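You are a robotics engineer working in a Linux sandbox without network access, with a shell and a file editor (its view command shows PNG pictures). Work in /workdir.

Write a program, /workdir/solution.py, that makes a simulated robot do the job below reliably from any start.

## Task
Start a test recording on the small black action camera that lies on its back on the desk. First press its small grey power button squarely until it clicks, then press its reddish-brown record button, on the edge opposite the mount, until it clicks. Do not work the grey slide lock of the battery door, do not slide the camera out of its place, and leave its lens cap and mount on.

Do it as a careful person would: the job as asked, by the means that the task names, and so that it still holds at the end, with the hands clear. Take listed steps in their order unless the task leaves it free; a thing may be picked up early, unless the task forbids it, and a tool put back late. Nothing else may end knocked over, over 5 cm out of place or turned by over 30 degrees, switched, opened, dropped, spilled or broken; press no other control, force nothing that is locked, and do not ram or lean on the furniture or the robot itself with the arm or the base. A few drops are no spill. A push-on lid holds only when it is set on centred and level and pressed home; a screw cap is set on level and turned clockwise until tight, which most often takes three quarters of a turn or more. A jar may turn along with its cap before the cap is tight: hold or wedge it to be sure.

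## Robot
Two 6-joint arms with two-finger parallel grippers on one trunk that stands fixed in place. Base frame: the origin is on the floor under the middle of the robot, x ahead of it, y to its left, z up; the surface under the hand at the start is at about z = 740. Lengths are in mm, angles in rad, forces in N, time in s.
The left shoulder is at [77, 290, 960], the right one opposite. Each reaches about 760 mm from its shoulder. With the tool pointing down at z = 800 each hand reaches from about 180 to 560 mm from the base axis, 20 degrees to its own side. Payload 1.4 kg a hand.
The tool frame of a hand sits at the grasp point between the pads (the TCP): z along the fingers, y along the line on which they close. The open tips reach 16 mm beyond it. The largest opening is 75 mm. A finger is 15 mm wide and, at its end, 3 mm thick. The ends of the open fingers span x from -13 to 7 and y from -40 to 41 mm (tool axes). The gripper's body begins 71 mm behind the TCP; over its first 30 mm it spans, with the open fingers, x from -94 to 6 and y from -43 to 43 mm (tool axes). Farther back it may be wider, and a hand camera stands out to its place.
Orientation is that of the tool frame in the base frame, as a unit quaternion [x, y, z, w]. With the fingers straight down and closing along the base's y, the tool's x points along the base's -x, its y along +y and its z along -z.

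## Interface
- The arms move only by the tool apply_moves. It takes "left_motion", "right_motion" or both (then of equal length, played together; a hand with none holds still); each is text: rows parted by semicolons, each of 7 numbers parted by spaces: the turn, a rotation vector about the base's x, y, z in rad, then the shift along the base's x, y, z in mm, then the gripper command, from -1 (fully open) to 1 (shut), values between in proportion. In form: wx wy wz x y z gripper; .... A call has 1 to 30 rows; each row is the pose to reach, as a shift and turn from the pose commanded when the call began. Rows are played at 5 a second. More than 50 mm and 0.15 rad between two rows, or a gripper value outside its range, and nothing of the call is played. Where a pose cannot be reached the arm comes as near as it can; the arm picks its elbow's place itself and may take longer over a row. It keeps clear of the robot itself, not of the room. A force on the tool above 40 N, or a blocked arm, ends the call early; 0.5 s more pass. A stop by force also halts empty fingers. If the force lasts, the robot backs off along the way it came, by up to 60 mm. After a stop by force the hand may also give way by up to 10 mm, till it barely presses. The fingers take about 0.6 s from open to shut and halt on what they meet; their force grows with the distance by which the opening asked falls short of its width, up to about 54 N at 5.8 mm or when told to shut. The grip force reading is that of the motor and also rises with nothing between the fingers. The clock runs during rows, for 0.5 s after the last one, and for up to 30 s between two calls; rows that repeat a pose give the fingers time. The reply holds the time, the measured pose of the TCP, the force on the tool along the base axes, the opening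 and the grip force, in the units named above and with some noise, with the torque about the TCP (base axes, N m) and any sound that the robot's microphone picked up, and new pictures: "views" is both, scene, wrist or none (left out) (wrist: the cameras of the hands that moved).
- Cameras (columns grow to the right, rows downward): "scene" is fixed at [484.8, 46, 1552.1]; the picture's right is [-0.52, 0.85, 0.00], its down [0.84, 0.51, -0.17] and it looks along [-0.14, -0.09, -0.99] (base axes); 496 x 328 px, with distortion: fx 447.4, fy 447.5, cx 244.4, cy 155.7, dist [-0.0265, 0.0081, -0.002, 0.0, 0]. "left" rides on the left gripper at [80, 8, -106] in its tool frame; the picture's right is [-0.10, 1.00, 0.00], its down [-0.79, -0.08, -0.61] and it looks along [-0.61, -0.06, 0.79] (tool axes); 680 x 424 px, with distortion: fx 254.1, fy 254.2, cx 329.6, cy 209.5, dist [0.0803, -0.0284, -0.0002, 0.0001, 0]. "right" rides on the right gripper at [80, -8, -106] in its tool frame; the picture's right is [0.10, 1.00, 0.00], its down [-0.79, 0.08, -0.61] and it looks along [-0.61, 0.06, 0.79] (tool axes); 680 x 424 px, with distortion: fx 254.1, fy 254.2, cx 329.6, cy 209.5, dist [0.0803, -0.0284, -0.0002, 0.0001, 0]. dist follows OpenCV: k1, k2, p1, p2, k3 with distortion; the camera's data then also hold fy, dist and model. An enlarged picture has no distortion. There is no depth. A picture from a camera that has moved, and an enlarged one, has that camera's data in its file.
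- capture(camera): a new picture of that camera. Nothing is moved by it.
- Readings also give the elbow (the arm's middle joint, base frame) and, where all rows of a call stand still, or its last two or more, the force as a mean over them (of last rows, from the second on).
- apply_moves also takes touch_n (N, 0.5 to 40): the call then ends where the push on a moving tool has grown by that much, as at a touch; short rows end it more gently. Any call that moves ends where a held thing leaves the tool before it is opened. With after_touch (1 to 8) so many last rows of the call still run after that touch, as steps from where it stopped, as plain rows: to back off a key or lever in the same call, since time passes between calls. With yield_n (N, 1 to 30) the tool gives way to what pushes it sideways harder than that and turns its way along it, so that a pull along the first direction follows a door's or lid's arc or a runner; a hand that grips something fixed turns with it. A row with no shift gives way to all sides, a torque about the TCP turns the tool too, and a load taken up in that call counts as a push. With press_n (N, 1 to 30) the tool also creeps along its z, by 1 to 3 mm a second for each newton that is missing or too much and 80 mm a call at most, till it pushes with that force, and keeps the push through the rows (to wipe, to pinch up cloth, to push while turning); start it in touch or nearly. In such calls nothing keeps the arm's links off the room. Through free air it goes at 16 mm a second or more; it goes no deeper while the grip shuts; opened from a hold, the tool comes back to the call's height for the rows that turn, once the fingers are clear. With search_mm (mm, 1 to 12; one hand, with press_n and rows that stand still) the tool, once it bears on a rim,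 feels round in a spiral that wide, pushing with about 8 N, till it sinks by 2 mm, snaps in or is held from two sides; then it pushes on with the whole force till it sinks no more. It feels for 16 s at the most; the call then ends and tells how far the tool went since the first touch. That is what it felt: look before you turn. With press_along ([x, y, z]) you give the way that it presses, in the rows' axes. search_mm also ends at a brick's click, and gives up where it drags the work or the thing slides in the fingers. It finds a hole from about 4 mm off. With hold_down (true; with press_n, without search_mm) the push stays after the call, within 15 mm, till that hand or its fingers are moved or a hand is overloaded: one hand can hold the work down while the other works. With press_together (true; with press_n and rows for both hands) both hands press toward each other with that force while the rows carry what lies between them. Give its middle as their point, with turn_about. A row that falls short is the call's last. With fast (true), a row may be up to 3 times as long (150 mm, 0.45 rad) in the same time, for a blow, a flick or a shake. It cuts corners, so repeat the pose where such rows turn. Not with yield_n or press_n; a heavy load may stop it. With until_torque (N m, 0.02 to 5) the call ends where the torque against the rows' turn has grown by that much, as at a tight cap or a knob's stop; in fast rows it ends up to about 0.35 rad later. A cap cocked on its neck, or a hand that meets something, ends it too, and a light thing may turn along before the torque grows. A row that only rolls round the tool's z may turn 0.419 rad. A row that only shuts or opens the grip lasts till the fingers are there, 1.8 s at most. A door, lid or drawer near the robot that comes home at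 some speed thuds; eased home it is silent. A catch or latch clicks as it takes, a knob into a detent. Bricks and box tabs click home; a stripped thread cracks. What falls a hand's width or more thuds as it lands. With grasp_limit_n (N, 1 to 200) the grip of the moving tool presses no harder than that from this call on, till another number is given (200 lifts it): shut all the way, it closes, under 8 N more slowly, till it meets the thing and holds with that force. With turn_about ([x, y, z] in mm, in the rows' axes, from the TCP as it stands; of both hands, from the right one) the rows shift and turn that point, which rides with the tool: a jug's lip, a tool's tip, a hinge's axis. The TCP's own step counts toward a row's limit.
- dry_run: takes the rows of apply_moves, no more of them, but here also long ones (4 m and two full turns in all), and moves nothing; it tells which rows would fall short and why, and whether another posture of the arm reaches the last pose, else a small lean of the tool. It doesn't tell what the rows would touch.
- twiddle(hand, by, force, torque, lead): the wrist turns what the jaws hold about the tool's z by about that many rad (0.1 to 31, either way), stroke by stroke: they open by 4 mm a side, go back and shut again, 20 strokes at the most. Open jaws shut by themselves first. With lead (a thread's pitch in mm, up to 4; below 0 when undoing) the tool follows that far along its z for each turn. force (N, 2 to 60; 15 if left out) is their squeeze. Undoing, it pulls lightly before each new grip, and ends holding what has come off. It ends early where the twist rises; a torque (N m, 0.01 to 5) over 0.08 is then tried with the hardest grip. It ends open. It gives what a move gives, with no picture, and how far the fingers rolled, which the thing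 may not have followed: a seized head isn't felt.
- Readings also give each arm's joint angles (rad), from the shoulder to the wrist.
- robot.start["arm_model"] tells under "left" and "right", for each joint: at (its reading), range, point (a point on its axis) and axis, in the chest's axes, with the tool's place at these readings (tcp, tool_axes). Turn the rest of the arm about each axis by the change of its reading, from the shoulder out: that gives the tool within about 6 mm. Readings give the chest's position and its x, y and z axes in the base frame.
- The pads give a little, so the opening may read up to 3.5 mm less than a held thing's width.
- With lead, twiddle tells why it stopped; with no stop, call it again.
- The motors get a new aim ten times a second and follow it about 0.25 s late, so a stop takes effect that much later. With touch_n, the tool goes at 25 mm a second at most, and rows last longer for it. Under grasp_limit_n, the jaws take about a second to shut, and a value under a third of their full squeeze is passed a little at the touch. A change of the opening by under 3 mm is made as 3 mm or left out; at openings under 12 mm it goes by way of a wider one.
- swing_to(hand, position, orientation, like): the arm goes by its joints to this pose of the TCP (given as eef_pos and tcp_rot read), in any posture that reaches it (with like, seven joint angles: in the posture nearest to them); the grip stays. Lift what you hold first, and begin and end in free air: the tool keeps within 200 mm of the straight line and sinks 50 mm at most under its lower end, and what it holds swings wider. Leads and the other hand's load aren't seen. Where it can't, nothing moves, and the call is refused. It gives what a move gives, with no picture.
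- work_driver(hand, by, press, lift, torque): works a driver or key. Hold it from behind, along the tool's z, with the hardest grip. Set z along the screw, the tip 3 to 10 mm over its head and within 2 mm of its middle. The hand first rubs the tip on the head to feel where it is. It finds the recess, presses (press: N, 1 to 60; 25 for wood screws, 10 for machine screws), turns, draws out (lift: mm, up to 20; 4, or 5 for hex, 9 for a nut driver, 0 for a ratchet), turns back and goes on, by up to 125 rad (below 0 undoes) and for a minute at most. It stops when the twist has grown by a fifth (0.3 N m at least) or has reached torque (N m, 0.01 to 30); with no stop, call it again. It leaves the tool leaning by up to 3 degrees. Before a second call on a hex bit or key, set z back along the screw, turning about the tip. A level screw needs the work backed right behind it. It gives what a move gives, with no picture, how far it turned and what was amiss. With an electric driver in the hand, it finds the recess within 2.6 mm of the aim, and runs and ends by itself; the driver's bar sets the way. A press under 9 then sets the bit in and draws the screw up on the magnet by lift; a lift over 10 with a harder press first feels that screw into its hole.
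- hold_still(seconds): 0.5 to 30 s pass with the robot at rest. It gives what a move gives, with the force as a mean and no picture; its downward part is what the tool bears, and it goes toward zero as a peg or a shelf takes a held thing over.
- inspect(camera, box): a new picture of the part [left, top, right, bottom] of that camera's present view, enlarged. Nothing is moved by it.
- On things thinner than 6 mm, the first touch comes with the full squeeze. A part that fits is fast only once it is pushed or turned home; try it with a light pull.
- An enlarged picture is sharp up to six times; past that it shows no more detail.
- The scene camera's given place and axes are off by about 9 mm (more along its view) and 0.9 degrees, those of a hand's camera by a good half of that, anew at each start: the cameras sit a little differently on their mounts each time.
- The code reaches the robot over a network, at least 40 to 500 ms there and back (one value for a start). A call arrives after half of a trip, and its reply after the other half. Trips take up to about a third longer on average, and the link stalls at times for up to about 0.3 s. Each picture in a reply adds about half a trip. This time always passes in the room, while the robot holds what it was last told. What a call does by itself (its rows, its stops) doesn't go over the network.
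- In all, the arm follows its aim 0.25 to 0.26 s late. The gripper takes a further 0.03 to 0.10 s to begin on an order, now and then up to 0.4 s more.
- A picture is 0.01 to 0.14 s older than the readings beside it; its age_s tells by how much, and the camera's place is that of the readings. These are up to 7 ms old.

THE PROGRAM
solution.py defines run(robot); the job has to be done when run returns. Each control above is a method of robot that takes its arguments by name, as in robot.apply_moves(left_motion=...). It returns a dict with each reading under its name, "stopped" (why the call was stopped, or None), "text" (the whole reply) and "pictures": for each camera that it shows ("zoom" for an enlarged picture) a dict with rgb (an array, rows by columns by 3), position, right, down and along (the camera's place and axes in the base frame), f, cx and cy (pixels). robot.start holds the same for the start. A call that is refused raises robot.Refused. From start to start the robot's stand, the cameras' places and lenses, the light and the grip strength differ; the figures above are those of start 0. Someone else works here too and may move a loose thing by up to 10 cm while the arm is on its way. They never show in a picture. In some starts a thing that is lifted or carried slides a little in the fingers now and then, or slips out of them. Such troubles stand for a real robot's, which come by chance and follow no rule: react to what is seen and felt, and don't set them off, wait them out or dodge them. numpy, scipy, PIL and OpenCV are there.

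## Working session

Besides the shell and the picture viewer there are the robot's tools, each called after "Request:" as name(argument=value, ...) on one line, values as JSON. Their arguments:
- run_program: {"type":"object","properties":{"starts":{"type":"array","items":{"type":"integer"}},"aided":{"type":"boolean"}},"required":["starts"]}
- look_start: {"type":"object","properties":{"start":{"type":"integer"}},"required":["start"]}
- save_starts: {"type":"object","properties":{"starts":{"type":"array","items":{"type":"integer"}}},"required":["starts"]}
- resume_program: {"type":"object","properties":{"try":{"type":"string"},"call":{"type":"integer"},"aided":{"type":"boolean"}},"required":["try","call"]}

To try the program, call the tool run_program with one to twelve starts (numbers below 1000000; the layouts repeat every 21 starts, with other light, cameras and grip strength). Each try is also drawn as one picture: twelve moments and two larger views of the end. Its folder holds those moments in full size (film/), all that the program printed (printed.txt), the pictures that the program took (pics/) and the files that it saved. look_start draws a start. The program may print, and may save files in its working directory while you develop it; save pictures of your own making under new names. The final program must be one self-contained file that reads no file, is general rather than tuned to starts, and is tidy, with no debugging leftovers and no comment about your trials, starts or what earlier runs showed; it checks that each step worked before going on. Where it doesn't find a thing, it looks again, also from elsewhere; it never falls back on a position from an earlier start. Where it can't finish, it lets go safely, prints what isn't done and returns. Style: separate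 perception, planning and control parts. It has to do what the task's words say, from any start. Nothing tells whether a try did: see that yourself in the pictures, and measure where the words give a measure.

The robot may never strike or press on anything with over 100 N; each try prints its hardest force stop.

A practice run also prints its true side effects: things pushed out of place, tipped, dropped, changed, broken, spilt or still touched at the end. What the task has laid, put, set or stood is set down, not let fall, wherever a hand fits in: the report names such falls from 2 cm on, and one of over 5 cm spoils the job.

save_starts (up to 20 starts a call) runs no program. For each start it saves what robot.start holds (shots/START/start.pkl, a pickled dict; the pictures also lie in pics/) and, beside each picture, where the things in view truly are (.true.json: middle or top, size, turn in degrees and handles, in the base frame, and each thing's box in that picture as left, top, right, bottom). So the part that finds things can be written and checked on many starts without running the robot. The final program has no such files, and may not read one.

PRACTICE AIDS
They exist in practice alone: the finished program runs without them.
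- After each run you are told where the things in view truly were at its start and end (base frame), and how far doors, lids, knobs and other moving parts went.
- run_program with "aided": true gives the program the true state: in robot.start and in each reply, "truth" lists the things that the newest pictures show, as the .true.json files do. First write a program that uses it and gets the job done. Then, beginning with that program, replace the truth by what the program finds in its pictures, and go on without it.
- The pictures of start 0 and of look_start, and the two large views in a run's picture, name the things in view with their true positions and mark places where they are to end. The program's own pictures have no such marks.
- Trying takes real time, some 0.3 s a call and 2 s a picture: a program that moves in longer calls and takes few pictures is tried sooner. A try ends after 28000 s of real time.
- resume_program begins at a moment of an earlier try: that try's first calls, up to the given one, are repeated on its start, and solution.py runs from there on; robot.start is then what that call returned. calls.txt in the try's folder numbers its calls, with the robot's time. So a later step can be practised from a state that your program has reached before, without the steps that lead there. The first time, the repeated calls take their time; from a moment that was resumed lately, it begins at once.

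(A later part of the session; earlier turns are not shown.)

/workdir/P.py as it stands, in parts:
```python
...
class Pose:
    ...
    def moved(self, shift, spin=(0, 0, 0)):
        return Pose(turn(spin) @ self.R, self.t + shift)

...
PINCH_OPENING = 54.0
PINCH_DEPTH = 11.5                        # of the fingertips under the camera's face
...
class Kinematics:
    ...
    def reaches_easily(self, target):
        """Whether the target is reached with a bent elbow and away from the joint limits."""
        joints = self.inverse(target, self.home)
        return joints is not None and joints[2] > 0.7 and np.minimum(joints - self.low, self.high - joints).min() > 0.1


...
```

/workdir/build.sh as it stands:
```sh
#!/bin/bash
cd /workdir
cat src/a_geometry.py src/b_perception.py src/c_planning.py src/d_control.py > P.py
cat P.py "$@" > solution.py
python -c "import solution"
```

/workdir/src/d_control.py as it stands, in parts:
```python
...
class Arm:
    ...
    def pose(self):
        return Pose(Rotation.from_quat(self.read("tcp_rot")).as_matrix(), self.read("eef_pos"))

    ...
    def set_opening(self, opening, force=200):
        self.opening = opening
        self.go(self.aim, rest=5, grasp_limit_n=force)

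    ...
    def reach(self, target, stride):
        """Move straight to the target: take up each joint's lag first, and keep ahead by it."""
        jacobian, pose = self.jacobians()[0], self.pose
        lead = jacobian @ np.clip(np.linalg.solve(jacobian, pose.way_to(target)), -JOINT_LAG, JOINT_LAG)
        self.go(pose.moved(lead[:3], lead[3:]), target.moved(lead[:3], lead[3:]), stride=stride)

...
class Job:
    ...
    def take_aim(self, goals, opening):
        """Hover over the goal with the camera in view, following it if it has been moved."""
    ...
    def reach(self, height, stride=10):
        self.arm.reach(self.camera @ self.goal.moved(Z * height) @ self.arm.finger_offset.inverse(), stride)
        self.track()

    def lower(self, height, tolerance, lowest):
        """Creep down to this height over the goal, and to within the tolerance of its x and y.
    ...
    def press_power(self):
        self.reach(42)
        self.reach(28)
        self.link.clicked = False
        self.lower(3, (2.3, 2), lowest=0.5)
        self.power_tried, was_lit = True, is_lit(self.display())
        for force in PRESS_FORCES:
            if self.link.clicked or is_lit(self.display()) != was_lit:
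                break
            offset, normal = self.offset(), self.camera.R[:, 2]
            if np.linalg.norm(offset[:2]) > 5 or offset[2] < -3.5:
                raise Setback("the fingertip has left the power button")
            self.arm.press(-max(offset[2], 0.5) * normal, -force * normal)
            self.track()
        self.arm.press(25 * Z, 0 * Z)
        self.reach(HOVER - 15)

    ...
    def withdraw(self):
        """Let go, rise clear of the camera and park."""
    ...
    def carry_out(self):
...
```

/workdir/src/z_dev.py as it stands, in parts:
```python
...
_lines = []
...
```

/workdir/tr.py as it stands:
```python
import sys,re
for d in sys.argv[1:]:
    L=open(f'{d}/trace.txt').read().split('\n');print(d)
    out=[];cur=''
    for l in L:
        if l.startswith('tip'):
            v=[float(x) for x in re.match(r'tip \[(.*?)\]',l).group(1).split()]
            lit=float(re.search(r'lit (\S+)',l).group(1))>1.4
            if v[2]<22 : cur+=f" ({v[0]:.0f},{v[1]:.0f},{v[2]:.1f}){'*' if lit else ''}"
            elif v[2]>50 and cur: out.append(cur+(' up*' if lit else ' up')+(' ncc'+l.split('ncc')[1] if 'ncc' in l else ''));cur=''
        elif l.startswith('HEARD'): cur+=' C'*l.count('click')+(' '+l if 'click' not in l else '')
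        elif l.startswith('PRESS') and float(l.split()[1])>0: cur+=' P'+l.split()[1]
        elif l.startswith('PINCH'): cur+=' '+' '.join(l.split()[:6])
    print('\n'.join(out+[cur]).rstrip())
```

Request:
run_program(starts=[10,11,12,13,14,15,16,17])

```text
start 10: the program ran to its end; ended at 64 s after 62 calls; force stops 0; side effects: none; picture: runs/018_start10/film.png
truly, at the start (base frame, mm): camera power button middle [570.0, 92.0, 768.0], slid to -0.0 (shut 0.0, open 1.0); black lens cap middle [533.0, 76.0, 771.0], turned -3.0 degrees; fitted adhesive base middle [552.0, 138.0, 758.0], turned -6.0 degrees; mount buckle middle [553.0, 131.0, 757.0], turned to 0.0 degrees (shut 0.0, open 50.0); tilting camera mount middle [551.0, 116.0, 756.0], turned -3.0 degrees; action camera middle [549.0, 84.0, 757.0], turned -3.0 degrees; mount thumb screw middle [574.0, 118.0, 757.0], turned to 0.0 degrees (shut 0.0, open 180.0); black storage case zip middle [620.0, -195.0, 767.0], slid to 0.0 (shut 104.0, open 0.0); blue storage case zip middle [685.0, 157.0, 766.0], slid to 104.0 (shut 104.0, open 0.0); housing buckle middle [695.0, -81.0, 757.0], turned to 0.0 degrees (shut 0.0, open -50.0); parcel scale tare button middle [634.0, 415.0, 759.0], slid to -0.0 (shut 0.0, open 2.0); housing thumb screw middle [700.0, -55.0, 757.0], turned to 0.0 degrees (shut 0.0, open 180.0); black storage case middle [693.0, -234.0, 758.0], turned -80.0 degrees; contents leaflet middle [714.0, -177.0, 740.0], its own corners [[662.0, -139.0, 740.0], [661.0, -213.0, 740.0], [766.0, -214.0, 740.0], [767.0, -140.0, 741.0]], 100% lying open
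truly, at the end (base frame, mm): camera power button middle [570.0, 93.0, 768.0], slid to -0.0 (shut 0.0, open 1.0); camera record button middle [565.0, 60.0, 752.0], slid to -0.0 (shut 0.0, open 1.0); fitted adhesive base middle [551.0, 139.0, 758.0], turned -5.0 degrees; mount buckle middle [552.0, 132.0, 757.0], turned to 0.0 degrees (shut 0.0, open 50.0); tilting camera mount middle [550.0, 117.0, 756.0], turned -2.0 degrees; black lens cap middle [533.0, 77.0, 771.0], turned -2.0 degrees; action camera middle [549.0, 85.0, 757.0], turned -2.0 degrees; black storage case zip middle [620.0, -195.0, 767.0], slid to 0.0 (shut 104.0, open 0.0); mount thumb screw middle [573.0, 119.0, 757.0], turned to 0.0 degrees (shut 0.0, open 180.0); battery door slide lock middle [582.0, 92.0, 766.0], slid to 0.0 (shut 0.0, open 5.0); parcel scale tare button middle [634.0, 415.0, 759.0], slid to -0.0 (shut 0.0, open 2.0)
truly, parts that move: camera power button slides from 0 (shut) to 1 (open) mm: -0 at the start, -0 to 1.2 on the way, -0 at the end; mount buckle turns from 0 (shut) to 50 (open) degrees: 0 at the start, 0 to 0 on the way, 0 at the end; mount thumb screw turns from 0 (shut) to 180 (open) degrees: 0 at the start, 0 to 0 on the way, 0 at the end; black storage case zip slides from 104 (shut) to 0 (open) mm: 0 at the start, 0 to 0 on the way, 0 at the end; blue storage case zip slides from 104 (shut) to 0 (open) mm: 104 at the start, 104 to 104 on the way, 104 at the end; housing buckle turns from 0 (shut) to -50 (open) degrees: 0 at the start, 0 to 0 on the way, 0 at the end; parcel scale tare button slides from 0 (shut) to 2 (open) mm: -0 at the start, -0 to -0 on the way, -0 at the end; housing thumb screw turns from 0 (shut) to 180 (open) degrees: 0 at the start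, 0 to 0 on the way, 0 at the end
Done: the camera is on and recording.

start 11: the program ran to its end; ended at 74 s after 58 calls; force stops 0; side effects: none; picture: runs/018_start11/film.png
truly, at the start (base frame, mm): black lens cap middle [533.0, 26.0, 771.0], turned -3.0 degrees; fitted adhesive base middle [552.0, 88.0, 758.0], turned -6.0 degrees; mount buckle middle [553.0, 81.0, 757.0], turned to 0.0 degrees (shut 0.0, open 50.0); tilting camera mount middle [551.0, 66.0, 756.0], turned -3.0 degrees; action camera middle [549.0, 34.0, 757.0], turned -3.0 degrees; mount thumb screw middle [574.0, 68.0, 757.0], turned to 0.0 degrees (shut 0.0, open 180.0); blue storage case zip middle [685.0, 107.0, 766.0], slid to 104.0 (shut 104.0, open 0.0); housing buckle middle [695.0, -131.0, 757.0], turned to 0.0 degrees (shut 0.0, open -50.0); housing thumb screw middle [700.0, -105.0, 757.0], turned to 0.0 degrees (shut 0.0, open 180.0)
truly, at the end (base frame, mm): camera power button middle [570.0, 42.0, 768.0], slid to -0.0 (shut 0.0, open 1.0); camera record button middle [564.0, 9.0, 752.0], slid to -0.0 (shut 0.0, open 1.0); black storage case zip middle [620.0, -245.0, 767.0], slid to 0.0 (shut 104.0, open 0.0); fitted adhesive base middle [551.0, 88.0, 758.0], turned -6.0 degrees; mount buckle middle [552.0, 81.0, 757.0], turned to 0.0 degrees (shut 0.0, open 50.0); parcel scale tare button middle [634.0, 365.0, 759.0], slid to -0.0 (shut 0.0, open 2.0); tilting camera mount middle [550.0, 66.0, 756.0], turned -3.0 degrees; black lens cap middle [532.0, 26.0, 771.0], turned -3.0 degrees; mount thumb screw middle [573.0, 68.0, 757.0], turned to 0.0 degrees (shut 0.0, open 180.0); action camera middle [548.0, 34.0, 757.0], turned -3.0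 degrees; battery door slide lock middle [582.0, 41.0, 766.0], slid to 0.0 (shut 0.0, open 5.0)
truly, parts that move: mount buckle turns from 0 (shut) to 50 (open) degrees: 0 at the start, 0 to 0 on the way, 0 at the end; mount thumb screw turns from 0 (shut) to 180 (open) degrees: 0 at the start, 0 to 0 on the way, 0 at the end; blue storage case zip slides from 104 (shut) to 0 (open) mm: 104 at the start, 104 to 104 on the way, 104 at the end; housing buckle turns from 0 (shut) to -50 (open) degrees: 0 at the start, 0 to 0 on the way, 0 at the end; housing thumb screw turns from 0 (shut) to 180 (open) degrees: 0 at the start, 0 to 0 on the way, 0 at the end; parcel scale tare button slides from 0 (shut) to 2 (open) mm: -0 at the start, -0 to -0 on the way, -0 at the end; camera power button slides from 0 (shut) to 1 (open) mm: -0 at the start, -0 to 1.2 on the way, -0 at the end; camera record button slides from 0 (shut) to 1 (open) mm: -0 at the start, -0 to -0 on the way, -0 at the end
Done: the camera is on and recording.

start 12: the program ran to its end; ended at 71 s after 64 calls; force stops 0; side effects: none; picture: runs/018_start12/film.png
truly, at the start (base frame, mm): black lens cap middle [533.0, 76.0, 771.0], turned -3.0 degrees; action camera middle [549.0, 84.0, 757.0], turned -3.0 degrees; fitted adhesive base middle [552.0, 138.0, 758.0], turned -6.0 degrees; mount buckle middle [553.0, 131.0, 757.0], turned to 0.0 degrees (shut 0.0, open 50.0); tilting camera mount middle [551.0, 116.0, 756.0], turned -3.0 degrees; black storage case zip middle [620.0, -195.0, 767.0], slid to 0.0 (shut 104.0, open 0.0); mount thumb screw middle [574.0, 118.0, 757.0], turned to 0.0 degrees (shut 0.0, open 180.0); housing buckle middle [695.0, -81.0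, 757.0], turned to 0.0 degrees (shut 0.0, open -50.0); housing thumb screw middle [700.0, -55.0, 757.0], turned to 0.0 degrees (shut 0.0, open 180.0); black storage case middle [693.0, -234.0, 758.0], turned -80.0 degrees
truly, at the end (base frame, mm): camera power button middle [570.0, 92.0, 768.0], slid to -0.0 (shut 0.0, open 1.0); camera record button middle [564.0, 59.0, 752.0], slid to -0.0 (shut 0.0, open 1.0); fitted adhesive base middle [551.0, 138.0, 758.0], turned -6.0 degrees; mount buckle middle [552.0, 131.0, 757.0], turned to 0.0 degrees (shut 0.0, open 50.0); tilting camera mount middle [550.0, 116.0, 756.0], turned -3.0 degrees; black lens cap middle [533.0, 76.0, 771.0], turned -3.0 degrees; action camera middle [548.0, 84.0, 757.0], turned -3.0 degrees; mount thumb screw middle [573.0, 118.0, 757.0], turned to 0.0 degrees (shut 0.0, open 180.0); black storage case zip middle [620.0, -195.0, 767.0], slid to 0.0 (shut 104.0, open 0.0); battery door slide lock middle [582.0, 91.0, 766.0], slid to 0.0 (shut 0.0, open 5.0); parcel scale tare button middle [634.0, 415.0, 759.0], slid to -0.0 (shut 0.0, open 2.0)
truly, parts that move: mount buckle turns from 0 (shut) to 50 (open) degrees: 0 at the start, 0 to 0 on the way, 0 at the end; black storage case zip slides from 104 (shut) to 0 (open) mm: 0 at the start, 0 to 0 on the way, 0 at the end; mount thumb screw turns from 0 (shut) to 180 (open) degrees: 0 at the start, 0 to 0 on the way, 0 at the end; housing buckle turns from 0 (shut) to -50 (open) degrees: 0 at the start, 0 to 0 on the way, 0 at the end; housing thumb screw turns from 0 (shut) to 180 (open) degrees: 0 at the start, 0 to 0 on the way, 0 at the end; parcel scale tare button slides from 0 (shut) to 2 (open) mm: -0 at the start, -0 to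 -0 on the way, -0 at the end; camera power button slides from 0 (shut) to 1 (open) mm: -0 at the start, -0 to 1.2 on the way, -0 at the end; camera record button slides from 0 (shut) to 1 (open) mm: -0 at the start, -0 to -0 on the way, -0 at the end
Done: the camera is on and recording.

start 13: the program ran to its end; ended at 103 s after 86 calls; force stops 0; side effects: none; picture: runs/018_start13/film.png
truly, at the start (base frame, mm): camera power button middle [570.0, 42.0, 768.0], slid to -0.0 (shut 0.0, open 1.0); fitted adhesive base middle [552.0, 88.0, 758.0], turned -6.0 degrees; mount buckle middle [553.0, 81.0, 757.0], turned to 0.0 degrees (shut 0.0, open 50.0); black lens cap middle [533.0, 26.0, 771.0], turned -3.0 degrees; tilting camera mount middle [551.0, 66.0, 756.0], turned -3.0 degrees; action camera middle [549.0, 34.0, 757.0], turned -3.0 degrees; mount thumb screw middle [574.0, 68.0, 757.0], turned to 0.0 degrees (shut 0.0, open 180.0); parcel scale tare button middle [634.0, 365.0, 759.0], slid to -0.0 (shut 0.0, open 2.0); blue storage case zip middle [685.0, 107.0, 766.0], slid to 104.0 (shut 104.0, open 0.0); blue storage case lid middle [754.0, 154.0, 799.0], turned to -0.0 degrees (shut 0.0, open 180.0); blue storage case middle [753.0, 154.0, 758.0], turned -94.0 degrees
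truly, at the end (base frame, mm): camera power button middle [571.0, 43.0, 768.0], slid to -0.0 (shut 0.0, open 1.0); camera record button middle [566.0, 9.0, 752.0], slid to -0.0 (shut 0.0, open 1.0); black storage case zip middle [620.0, -245.0, 767.0], slid to 0.0 (shut 104.0, open 0.0); fitted adhesive base middle [551.0, 88.0, 758.0], turned -5.0 degrees; mount buckle middle [553.0, 81.0, 757.0], turned to 0.0 degrees (shut 0.0, open 50.0); parcel scale tare button middle [634.0, 365.0, 759.0], slid to -0.0 (shut 0.0, open 2.0); tilting camera mount middle [551.0, 66.0, 756.0], turned -2.0 degrees; black lens cap middle [534.0, 25.0, 771.0], turned -2.0 degrees; mount thumb screw middle [574.0, 68.0, 757.0], turned to 0.0 degrees (shut 0.0, open 180.0); action camera middle [550.0, 34.0, 757.0], turned -2.0 degrees; battery door slide lock middle [583.0, 42.0, 766.0], slid to 0.0 (shut 0.0, open 5.0)
truly, parts that move: camera power button slides from 0 (shut) to 1 (open) mm: -0 at the start, -0 to 1.2 on the way, -0 at the end; mount buckle turns from 0 (shut) to 50 (open) degrees: 0 at the start, 0 to 0 on the way, 0 at the end; mount thumb screw turns from 0 (shut) to 180 (open) degrees: 0 at the start, 0 to 0 on the way, 0 at the end; parcel scale tare button slides from 0 (shut) to 2 (open) mm: -0 at the start, -0 to -0 on the way, -0 at the end; blue storage case zip slides from 104 (shut) to 0 (open) mm: 104 at the start, 104 to 104 on the way, 104 at the end; blue storage case lid turns from 0 (shut) to 180 (open) degrees: -0 at the start, -0 to -0 on the way, -0 at the end; black storage case zip slides from 104 (shut) to 0 (open) mm: 0 at the start, 0 to 0 on the way, 0 at the end; battery door slide lock slides from 0 (shut) to 5 (open) mm: 0 at the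 start, 0 to 0 on the way, 0 at the end
Setback: the display stays dark
Done: the camera is on and recording.

start 14: the program ran to its end; ended at 94 s after 68 calls; force stops 0; side effects: none; picture: runs/018_start14/film.png
truly, at the start (base frame, mm): camera power button middle [570.0, 92.0, 768.0], slid to -0.0 (shut 0.0, open 1.0); black lens cap middle [533.0, 76.0, 771.0], turned -3.0 degrees; fitted adhesive base middle [552.0, 138.0, 758.0], turned -6.0 degrees; action camera middle [549.0, 84.0, 757.0], turned -3.0 degrees; tilting camera mount middle [551.0, 116.0, 756.0], turned -3.0 degrees; mount buckle middle [553.0, 131.0, 757.0], turned to 0.0 degrees (shut 0.0, open 50.0); mount thumb screw middle [574.0, 118.0, 757.0], turned to 0.0 degrees (shut 0.0, open 180.0); black storage case zip middle [620.0, -195.0, 767.0], slid to 0.0 (shut 104.0, open 0.0); blue storage case zip middle [685.0, 157.0, 766.0], slid to 104.0 (shut 104.0, open 0.0); housing buckle middle [695.0, -81.0, 757.0], turned to 0.0 degrees (shut 0.0, open -50.0)
truly, at the end (base frame, mm): camera power button middle [569.0, 95.0, 768.0], slid to -0.0 (shut 0.0, open 1.0); camera record button middle [564.0, 62.0, 752.0], slid to -0.0 (shut 0.0, open 1.0); fitted adhesive base middle [549.0, 140.0, 758.0], turned -4.0 degrees; mount buckle middle [551.0, 134.0, 757.0], turned to 0.0 degrees (shut 0.0, open 50.0); tilting camera mount middle [549.0, 118.0, 756.0], turned -1.0 degrees; black lens cap middle [532.0, 78.0, 771.0], turned -1.0 degrees; action camera middle [548.0, 86.0, 757.0], turned -1.0 degrees; mount thumb screw middle [572.0, 121.0, 757.0], turned to 0.0 degrees (shut 0.0, open 180.0); black storage case zip middle [620.0, -195.0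, 767.0], slid to 0.0 (shut 104.0, open 0.0); battery door slide lock middle [581.0, 94.0, 766.0], slid to 0.0 (shut 0.0, open 5.0); parcel scale tare button middle [634.0, 415.0, 759.0], slid to -0.0 (shut 0.0, open 2.0)
truly, parts that move: camera power button slides from 0 (shut) to 1 (open) mm: -0 at the start, -0 to 1.2 on the way, -0 at the end; mount buckle turns from 0 (shut) to 50 (open) degrees: 0 at the start, 0 to 0 on the way, 0 at the end; mount thumb screw turns from 0 (shut) to 180 (open) degrees: 0 at the start, 0 to 0 on the way, 0 at the end; black storage case zip slides from 104 (shut) to 0 (open) mm: 0 at the start, 0 to 0 on the way, 0 at the end; blue storage case zip slides from 104 (shut) to 0 (open) mm: 104 at the start, 104 to 104 on the way, 104 at the end; housing buckle turns from 0 (shut) to -50 (open) degrees: 0 at the start, 0 to 0 on the way, 0 at the end; parcel scale tare button slides from 0 (shut) to 2 (open) mm: -0 at the start, -0 to -0 on the way, -0 at the end; camera record button slides from 0 (shut) to 1 (open) mm: -0 at the start, -0 to -0 on the way, -0 at the end
Done: the camera is on and recording.

start 15: the program ran to its end; ended at 68 s after 66 calls; force stops 0; side effects: none; picture: runs/018_start15/film.png
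truly, at the start (base frame, mm): black lens cap middle [533.0, 26.0, 771.0], turned -3.0 degrees; black storage case zip middle [620.0, -245.0, 767.0], slid to 0.0 (shut 104.0, open 0.0); fitted adhesive base middle [552.0, 88.0, 758.0], turned -6.0 degrees; action camera middle [549.0, 34.0, 757.0], turned -3.0 degrees; mount buckle middle [553.0, 81.0, 757.0], turned to 0.0 degrees (shut 0.0, open 50.0); tilting camera mount middle [551.0, 66.0, 756.0], turned -3.0 degrees; mount thumb screw middle [574.0, 68.0, 757.0], turned to 0.0 degrees (shut 0.0, open 180.0); housing buckle middle [695.0, -131.0, 757.0], turned to 0.0 degrees (shut 0.0, open -50.0); housing thumb screw middle [700.0, -105.0, 757.0], turned to 0.0 degrees (shut 0.0, open 180.0); black storage case middle [693.0, -284.0, 758.0], turned -80.0 degrees; contents leaflet middle [714.0, -227.0, 740.0], its own corners [[662.0, -189.0, 740.0], [661.0, -263.0, 740.0], [766.0, -264.0, 740.0], [767.0, -190.0, 741.0]], 100% lying open; steel pin middle [701.0, -322.0, 747.0], turned -70.0 degrees; grey lens cloth middle [728.0, -122.0, 741.0], its own corners [[678.0, -53.0, 741.0], [672.0, -186.0, 743.0], [777.0, -191.0, 742.0], [784.0, -57.0, 741.0]], 100% lying open; clear cloth sleeve middle [728.0, -117.0, 741.0]; clear dive housing middle [732.0, -112.0, 764.0], turned -78.0 degrees; housing latch middle [731.0, -69.0, 754.0], turned to -0.0 degrees (shut 0.0, open 80.0)
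truly, at the end (base frame, mm): camera power button middle [571.0, 42.0, 768.0], slid to -0.0 (shut 0.0, open 1.0); camera record button middle [565.0, 9.0, 752.0], slid to -0.0 (shut 0.0, open 1.0); black storage case zip middle [620.0, -245.0, 767.0], slid to 0.0 (shut 104.0, open 0.0); fitted adhesive base middle [552.0, 88.0, 758.0], turned -6.0 degrees; mount buckle middle [553.0, 81.0, 757.0], turned to 0.0 degrees (shut 0.0, open 50.0); parcel scale tare button middle [634.0, 365.0, 759.0], slid to -0.0 (shut 0.0, open 2.0); tilting camera mount middle [551.0, 66.0, 756.0], turned -3.0 degrees; black lens cap middle [533.0, 26.0, 771.0], turned -3.0 degrees; mount thumb screw middle [574.0, 68.0, 757.0], turned to 0.0 degrees (shut 0.0, open 180.0); action camera middle [549.0, 34.0, 757.0], turned -3.0 degrees; battery door slide lock middle [583.0, 41.0, 766.0], slid to 0.0 (shut 0.0, open 5.0)
truly, parts that move: black storage case zip slides from 104 (shut) to 0 (open) mm: 0 at the start, 0 to 0 on the way, 0 at the end; mount buckle turns from 0 (shut) to 50 (open) degrees: 0 at the start, 0 to 0 on the way, 0 at the end; mount thumb screw turns from 0 (shut) to 180 (open) degrees: 0 at the start, 0 to 0 on the way, 0 at the end; housing buckle turns from 0 (shut) to -50 (open) degrees: 0 at the start, 0 to 0 on the way, 0 at the end; housing thumb screw turns from 0 (shut) to 180 (open) degrees: 0 at the start, 0 to 0 on the way, 0 at the end; housing latch turns from 0 (shut) to 80 (open) degrees: -0 at the start, -0 to -0 on the way, -0 at the end; parcel scale tare button slides from 0 (shut) to 2 (open) mm: -0 at the start, -0 to -0 on the way, -0 at the end; camera power button slides from 0 (shut) to 1 (open) mm: -0 at the start, -0 to 1.2 on the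 way, -0 at the end
Done: the camera is on and recording.

start 16: the program ran to its end; ended at 82 s after 68 calls; force stops 0; side effects: none; picture: runs/018_start16/film.png
truly, at the start (base frame, mm): camera power button middle [570.0, 92.0, 768.0], slid to -0.0 (shut 0.0, open 1.0); black lens cap middle [533.0, 76.0, 771.0], turned -3.0 degrees; fitted adhesive base middle [552.0, 138.0, 758.0], turned -6.0 degrees; mount buckle middle [553.0, 131.0, 757.0], turned to 0.0 degrees (shut 0.0, open 50.0); tilting camera mount middle [551.0, 116.0, 756.0], turned -3.0 degrees; action camera middle [549.0, 84.0, 757.0], turned -3.0 degrees; mount thumb screw middle [574.0, 118.0, 757.0], turned to 0.0 degrees (shut 0.0, open 180.0); black storage case zip middle [620.0, -195.0, 767.0], slid to 0.0 (shut 104.0, open 0.0); housing buckle middle [695.0, -81.0, 757.0], turned to 0.0 degrees (shut 0.0, open -50.0); blue storage case zip middle [685.0, 157.0, 766.0], slid to 104.0 (shut 104.0, open 0.0); black storage case middle [693.0, -234.0, 758.0], turned -80.0 degrees; housing thumb screw middle [700.0, -55.0, 757.0], turned to 0.0 degrees (shut 0.0, open 180.0); contents leaflet middle [714.0, -177.0, 740.0], its own corners [[662.0, -139.0, 740.0], [661.0, -213.0, 740.0], [766.0, -214.0, 740.0], [767.0, -140.0, 741.0]], 100% lying open; steel pin middle [701.0, -272.0, 747.0], turned -70.0 degrees; parcel scale tare button middle [634.0, 415.0, 759.0], slid to -0.0 (shut 0.0, open 2.0); grey lens cloth middle [728.0, -72.0, 741.0], its own corners [[678.0, -3.0, 741.0], [672.0, -136.0, 743.0], [777.0, -141.0, 742.0], [784.0, -7.0, 741.0]], 100% lying open
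truly, at the end (base frame, mm): camera power button middle [570.0, 93.0, 768.0], slid to -0.0 (shut 0.0, open 1.0); camera record button middle [564.0, 60.0, 752.0], slid to -0.0 (shut 0.0, open 1.0); fitted adhesive base middle [551.0, 139.0, 758.0], turned -6.0 degrees; mount buckle middle [552.0, 132.0, 757.0], turned to 0.0 degrees (shut 0.0, open 50.0); tilting camera mount middle [550.0, 117.0, 756.0], turned -3.0 degrees; black lens cap middle [533.0, 77.0, 771.0], turned -3.0 degrees; action camera middle [548.0, 85.0, 757.0], turned -3.0 degrees; mount thumb screw middle [573.0, 119.0, 757.0], turned to 0.0 degrees (shut 0.0, open 180.0); black storage case zip middle [620.0, -195.0, 767.0], slid to 0.0 (shut 104.0, open 0.0); battery door slide lock middle [582.0, 92.0, 766.0], slid to 0.0 (shut 0.0, open 5.0); parcel scale tare button middle [634.0, 415.0, 759.0], slid to -0.0 (shut 0.0, open 2.0)
truly, parts that move: camera power button slides from 0 (shut) to 1 (open) mm: -0 at the start, -0 to 1.2 on the way, -0 at the end; mount buckle turns from 0 (shut) to 50 (open) degrees: 0 at the start, 0 to 0 on the way, 0 at the end; mount thumb screw turns from 0 (shut) to 180 (open) degrees: 0 at the start, 0 to 0 on the way, 0 at the end; black storage case zip slides from 104 (shut) to 0 (open) mm: 0 at the start, 0 to 0 on the way, 0 at the end; housing buckle turns from 0 (shut) to -50 (open) degrees: 0 at the start, 0 to 0 on the way, 0 at the end; blue storage case zip slides from 104 (shut) to 0 (open) mm: 104 at the start, 104 to 104 on the way, 104 at the end; housing thumb screw turns from 0 (shut) to 180 (open) degrees: 0 at the start, 0 to 0 on the way, 0 at the end; parcel scale tare button slides from 0 (shut) to 2 (open) mm: -0 at the start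, -0 to -0 on the way, -0 at the end
Done: the camera is on and recording.

start 17: the program ran to its end; ended at 72 s after 64 calls; force stops 0; side effects: none; picture: runs/018_start17/film.png
truly, at the start (base frame, mm): camera power button middle [570.0, 42.0, 768.0], slid to -0.0 (shut 0.0, open 1.0); black lens cap middle [533.0, 26.0, 771.0], turned -3.0 degrees; action camera middle [549.0, 34.0, 757.0], turned -3.0 degrees; black storage case zip middle [620.0, -245.0, 767.0], slid to 0.0 (shut 104.0, open 0.0); fitted adhesive base middle [552.0, 88.0, 758.0], turned -6.0 degrees; mount buckle middle [553.0, 81.0, 757.0], turned to 0.0 degrees (shut 0.0, open 50.0); tilting camera mount middle [551.0, 66.0, 756.0], turned -3.0 degrees; mount thumb screw middle [574.0, 68.0, 757.0], turned to 0.0 degrees (shut 0.0, open 180.0); housing buckle middle [695.0, -131.0, 757.0], turned to 0.0 degrees (shut 0.0, open -50.0); housing thumb screw middle [700.0, -105.0, 757.0], turned to 0.0 degrees (shut 0.0, open 180.0); black storage case middle [693.0, -284.0, 758.0], turned -80.0 degrees; contents leaflet middle [714.0, -227.0, 740.0], its own corners [[662.0, -189.0, 740.0], [661.0, -263.0, 740.0], [766.0, -264.0, 740.0], [767.0, -190.0, 740.0]], 100% lying open; grey lens cloth middle [728.0, -122.0, 741.0], its own corners [[678.0, -53.0, 741.0], [672.0, -186.0, 743.0], [777.0, -191.0, 742.0], [784.0, -57.0, 741.0]], 100% lying open; clear cloth sleeve middle [728.0, -117.0, 741.0]; clear dive housing middle [732.0, -112.0, 764.0], turned -78.0 degrees; housing latch middle [731.0, -69.0, 754.0], turned to -0.0 degrees (shut 0.0, open 80.0)
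truly, at the end (base frame, mm): camera power button middle [570.0, 43.0, 768.0], slid to -0.0 (shut 0.0, open 1.0); camera record button middle [565.0, 10.0, 752.0], slid to -0.0 (shut 0.0, open 1.0); black storage case zip middle [620.0, -245.0, 767.0], slid to 0.0 (shut 104.0, open 0.0); fitted adhesive base middle [551.0, 88.0, 758.0], turned -6.0 degrees; mount buckle middle [553.0, 82.0, 757.0], turned to 0.0 degrees (shut 0.0, open 50.0); parcel scale tare button middle [634.0, 365.0, 759.0], slid to -0.0 (shut 0.0, open 2.0); tilting camera mount middle [550.0, 67.0, 756.0], turned -3.0 degrees; black lens cap middle [533.0, 26.0, 771.0], turned -3.0 degrees; mount thumb screw middle [574.0, 69.0, 757.0], turned to 0.0 degrees (shut 0.0, open 180.0); action camera middle [549.0, 35.0, 757.0], turned -3.0 degrees; battery door slide lock middle [583.0, 42.0, 766.0], slid to 0.0 (shut 0.0, open 5.0)
truly, parts that move: camera power button slides from 0 (shut) to 1 (open) mm: -0 at the start, -0 to 1.2 on the way, -0 at the end; black storage case zip slides from 104 (shut) to 0 (open) mm: 0 at the start, 0 to 0 on the way, 0 at the end; mount buckle turns from 0 (shut) to 50 (open) degrees: 0 at the start, 0 to 0 on the way, 0 at the end; mount thumb screw turns from 0 (shut) to 180 (open) degrees: 0 at the start, 0 to 0 on the way, 0 at the end; housing buckle turns from 0 (shut) to -50 (open) degrees: 0 at the start, 0 to 0 on the way, 0 at the end; housing thumb screw turns from 0 (shut) to 180 (open) degrees: 0 at the start, 0 to 0 on the way, 0 at the end; housing latch turns from 0 (shut) to 80 (open) degrees: -0 at the start, -0 to -0 on the way, -0 at the end; parcel scale tare button slides from 0 (shut) to 2 (open) mm: -0 at the start, -0 to -0 on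 the way, -0 at the end
Done: the camera is on and recording.
```

```bash
cd /workdir && python tr.py runs/018_*; grep -h -E "AIM|SEARCH" runs/018_*/trace.txt | tr '\n' ' '
```

```text
runs/018_start10
 (-1,2,14.5) (1,1,11.1) (2,0,8.6) (-1,0,3.3) C P5.5 (-2,0,-0.8)* up*
 (0,-0,20.8)* (0,-0,17.1)* (1,-1,15.2)* (1,-1,10.4)* (2,-1,8.7)* (-1,1,3.8)* (1,0,-1.1)* C PINCH 5 w 46.2 f 4.5 up* ncc 0.20
runs/018_start11
 (-0,1,15.0) (-1,1,8.3) (1,-0,4.5) (-1,0,0.2) C P5.5 (-1,0,-1.3)* up*
 (2,-0,20.8)* (1,0,16.5)* (-1,1,9.4)* (-0,0,4.6)* (-1,0,0.7)* C PINCH 5 w 46.2 f 5.4 up* ncc 0.20
runs/018_start12
 (0,1,15.6) (1,1,11.3) (2,-0,9.3) (1,-0,5.1) (-0,0,2.7) C P5.5 (-2,0,-1.1)* up*
 (0,1,19.2)* (1,0,17.5)* (-1,0,13.9)* (-1,0,7.1)* (0,-1,0.9)* C PINCH 5 w 46.1 f 9.6 up* ncc 0.21
runs/018_start13
 (-0,-0,15.7) (1,-1,11.2) (2,-1,9.3) (2,-1,7.5) (-3,-0,2.1) (-1,-0,-0.3)* C P5.5 (-1,-0,-1.3) up
 (-1,-1,16.2) (0,-0,12.7) (0,-0,8.9) (0,-1,3.5) C P5.5 (-1,0,-1.3)* up*
 (-0,0,21.3)* (0,-1,16.3)* (2,-2,13.5)* (-0,-0,5.8)* (-2,0,1.0)* C PINCH 5 w 46.2 f 6.9 up* ncc 0.20
runs/018_start14
 (-1,0,14.9) (-0,-0,11.2) (0,-0,8.8) (1,-1,8.5) (1,-0,7.3) (0,-0,3.9) C P5.5 (-2,0,-1.5)* up*
 (0,-1,20.6)* (2,-0,17.7)* (-1,1,13.8)* (-2,1,7.0)* (-1,-0,4.2)* (-0,-1,1.2)* (2,-1,1.7)* (-0,0,-2.8)* C PINCH 5 w 46.2 f 5.6 up* ncc 0.17
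runs/018_start15
 (-0,0,18.1) (-2,0,9.7) (1,-1,6.9) (0,1,2.8) C P5.5 (-1,2,-1.7)* up*
 (0,0,19.1)* (1,-1,18.2)* (-1,0,15.1)* (1,-0,9.6)* (1,0,7.4)* (1,-0,4.6)* (2,-0,3.2)* (-0,0,0.3)* C PINCH 5 w 46.1 f 8.9 up* ncc 0.22
runs/018_start16
 (-2,0,14.0) (-2,1,7.6) (1,0,4.6) (-1,1,1.4) C P5.5 (-2,1,-1.1)* up*
 (1,0,19.5)* (1,0,18.5)* (-0,0,14.8)* (0,-0,9.1)* (0,0,5.4)* (-0,0,2.5)* (1,-0,1.6)* (0,-0,-1.0)* C PINCH 5 w 46.0 f 9.4 up* ncc 0.19
runs/018_start17
 (-2,-0,13.5) (-1,-0,7.9) (2,-0,8.0) (1,-0,4.5) (-0,0,1.9) C P5.5 (-1,0,-1.3)* up*
 (-1,-1,20.6)* (1,-0,19.9)* (-0,0,13.3)* (1,-1,8.4)* (-0,-0,3.4)* (1,-1,1.8)* (-1,1,-2.1)* C PINCH 5 w 46.2 f 7.5 up* ncc 0.22
SEARCH [550.7  86.  771.4] AIM left 14 [546.7  77.8 776.1] AIM left 26 [540.9  80.6 774. ] SEARCH [557.8  45.1 763.6] AIM left 18 [547.8  28.7 764.8] AIM left 32 [547.9  31.1 768.7] SEARCH [546.2  81.7 765.9] AIM left 14 [551.4  82.  772.1] AIM left 22 [559.1  77.  776.5] SEARCH [555.   39.4 756.4] AIM left 18 [550.7  20.  771. ] AIM left 18 [550.7  20.1 770.5] AIM left 32 [544.9  24.2 763.2] SEARCH [567.2  83.1 770.7] AIM left 16 [548.5  75.1 772.6] AIM left 24 [547.8  75.3 771. ] SEARCH [558.1  34.5 765.4] AIM left 20 [547.6  24.7 774.3] AIM left 32 [544.7  26.1 771.7] SEARCH [557.7  82.1 768.5] AIM left 14 [554.6  81.7 771.5] AIM left 28 [550.   73.8 770.8] SEARCH [562.5  42.9 787.1] AIM left 20 [552.7  33.9 757. ] AIM left 28 [566.1  27.1 763. ] 
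```

```bash
cd /workdir && sed -i 's/self.lower(3, (2.3, 2), lowest=0.5)/self.lower(3, (2.8, 2.2), lowest=0.5)/' src/d_control.py && cat > src/x_moved.py <<'E'


MOVES = [(65, -20, 10), (-20, -95, -15), (-95, 20, 20), (30, 90, -20), (45, -70, 0), (-70, -70, -30)]
def run(robot):
    import os
    k = 0
    while True:
        try:
            os.mkdir(f"/tmp/moved_{k}"); break
        except FileExistsError:
            k += 1
    dx, dy, yaw = MOVES[k % len(MOVES)]
    j = Job(robot)
    j.take_aim(record_goals, PINCH_OPENING)
    stale = j.camera
    j.reach(PINCH_DEPTH + 40); j.reach(PINCH_DEPTH + 28)
    j.lower(PINCH_DEPTH + 4, (2.5, 1.3), lowest=PINCH_DEPTH - 1); j.lower(0, (3.5, 3), lowest=-4)
    j.arm.set_opening(0, 25)
    target = j.arm.pose.moved(np.array([dx, dy, 1.]), Z * np.radians(yaw))
    while not j.arm.model.reaches_easily(target):
        target = target.moved(0 * Z, -j.camera.R[:, 1] * 0.02)
    j.arm.reach(target, 6)
    j.withdraw()
    j.arm.finger_offset = None
    j.arm = None; j.camera = stale
    _lines.append("MOVED")
    print("moved by", dx, dy, yaw)
    j.carry_out(); j.withdraw()
    print("recording", j.recording)
E
rm -rf /tmp/moved_*; ./build.sh src/x_moved.py src/z_dev.py
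```

```text
(no output)
```

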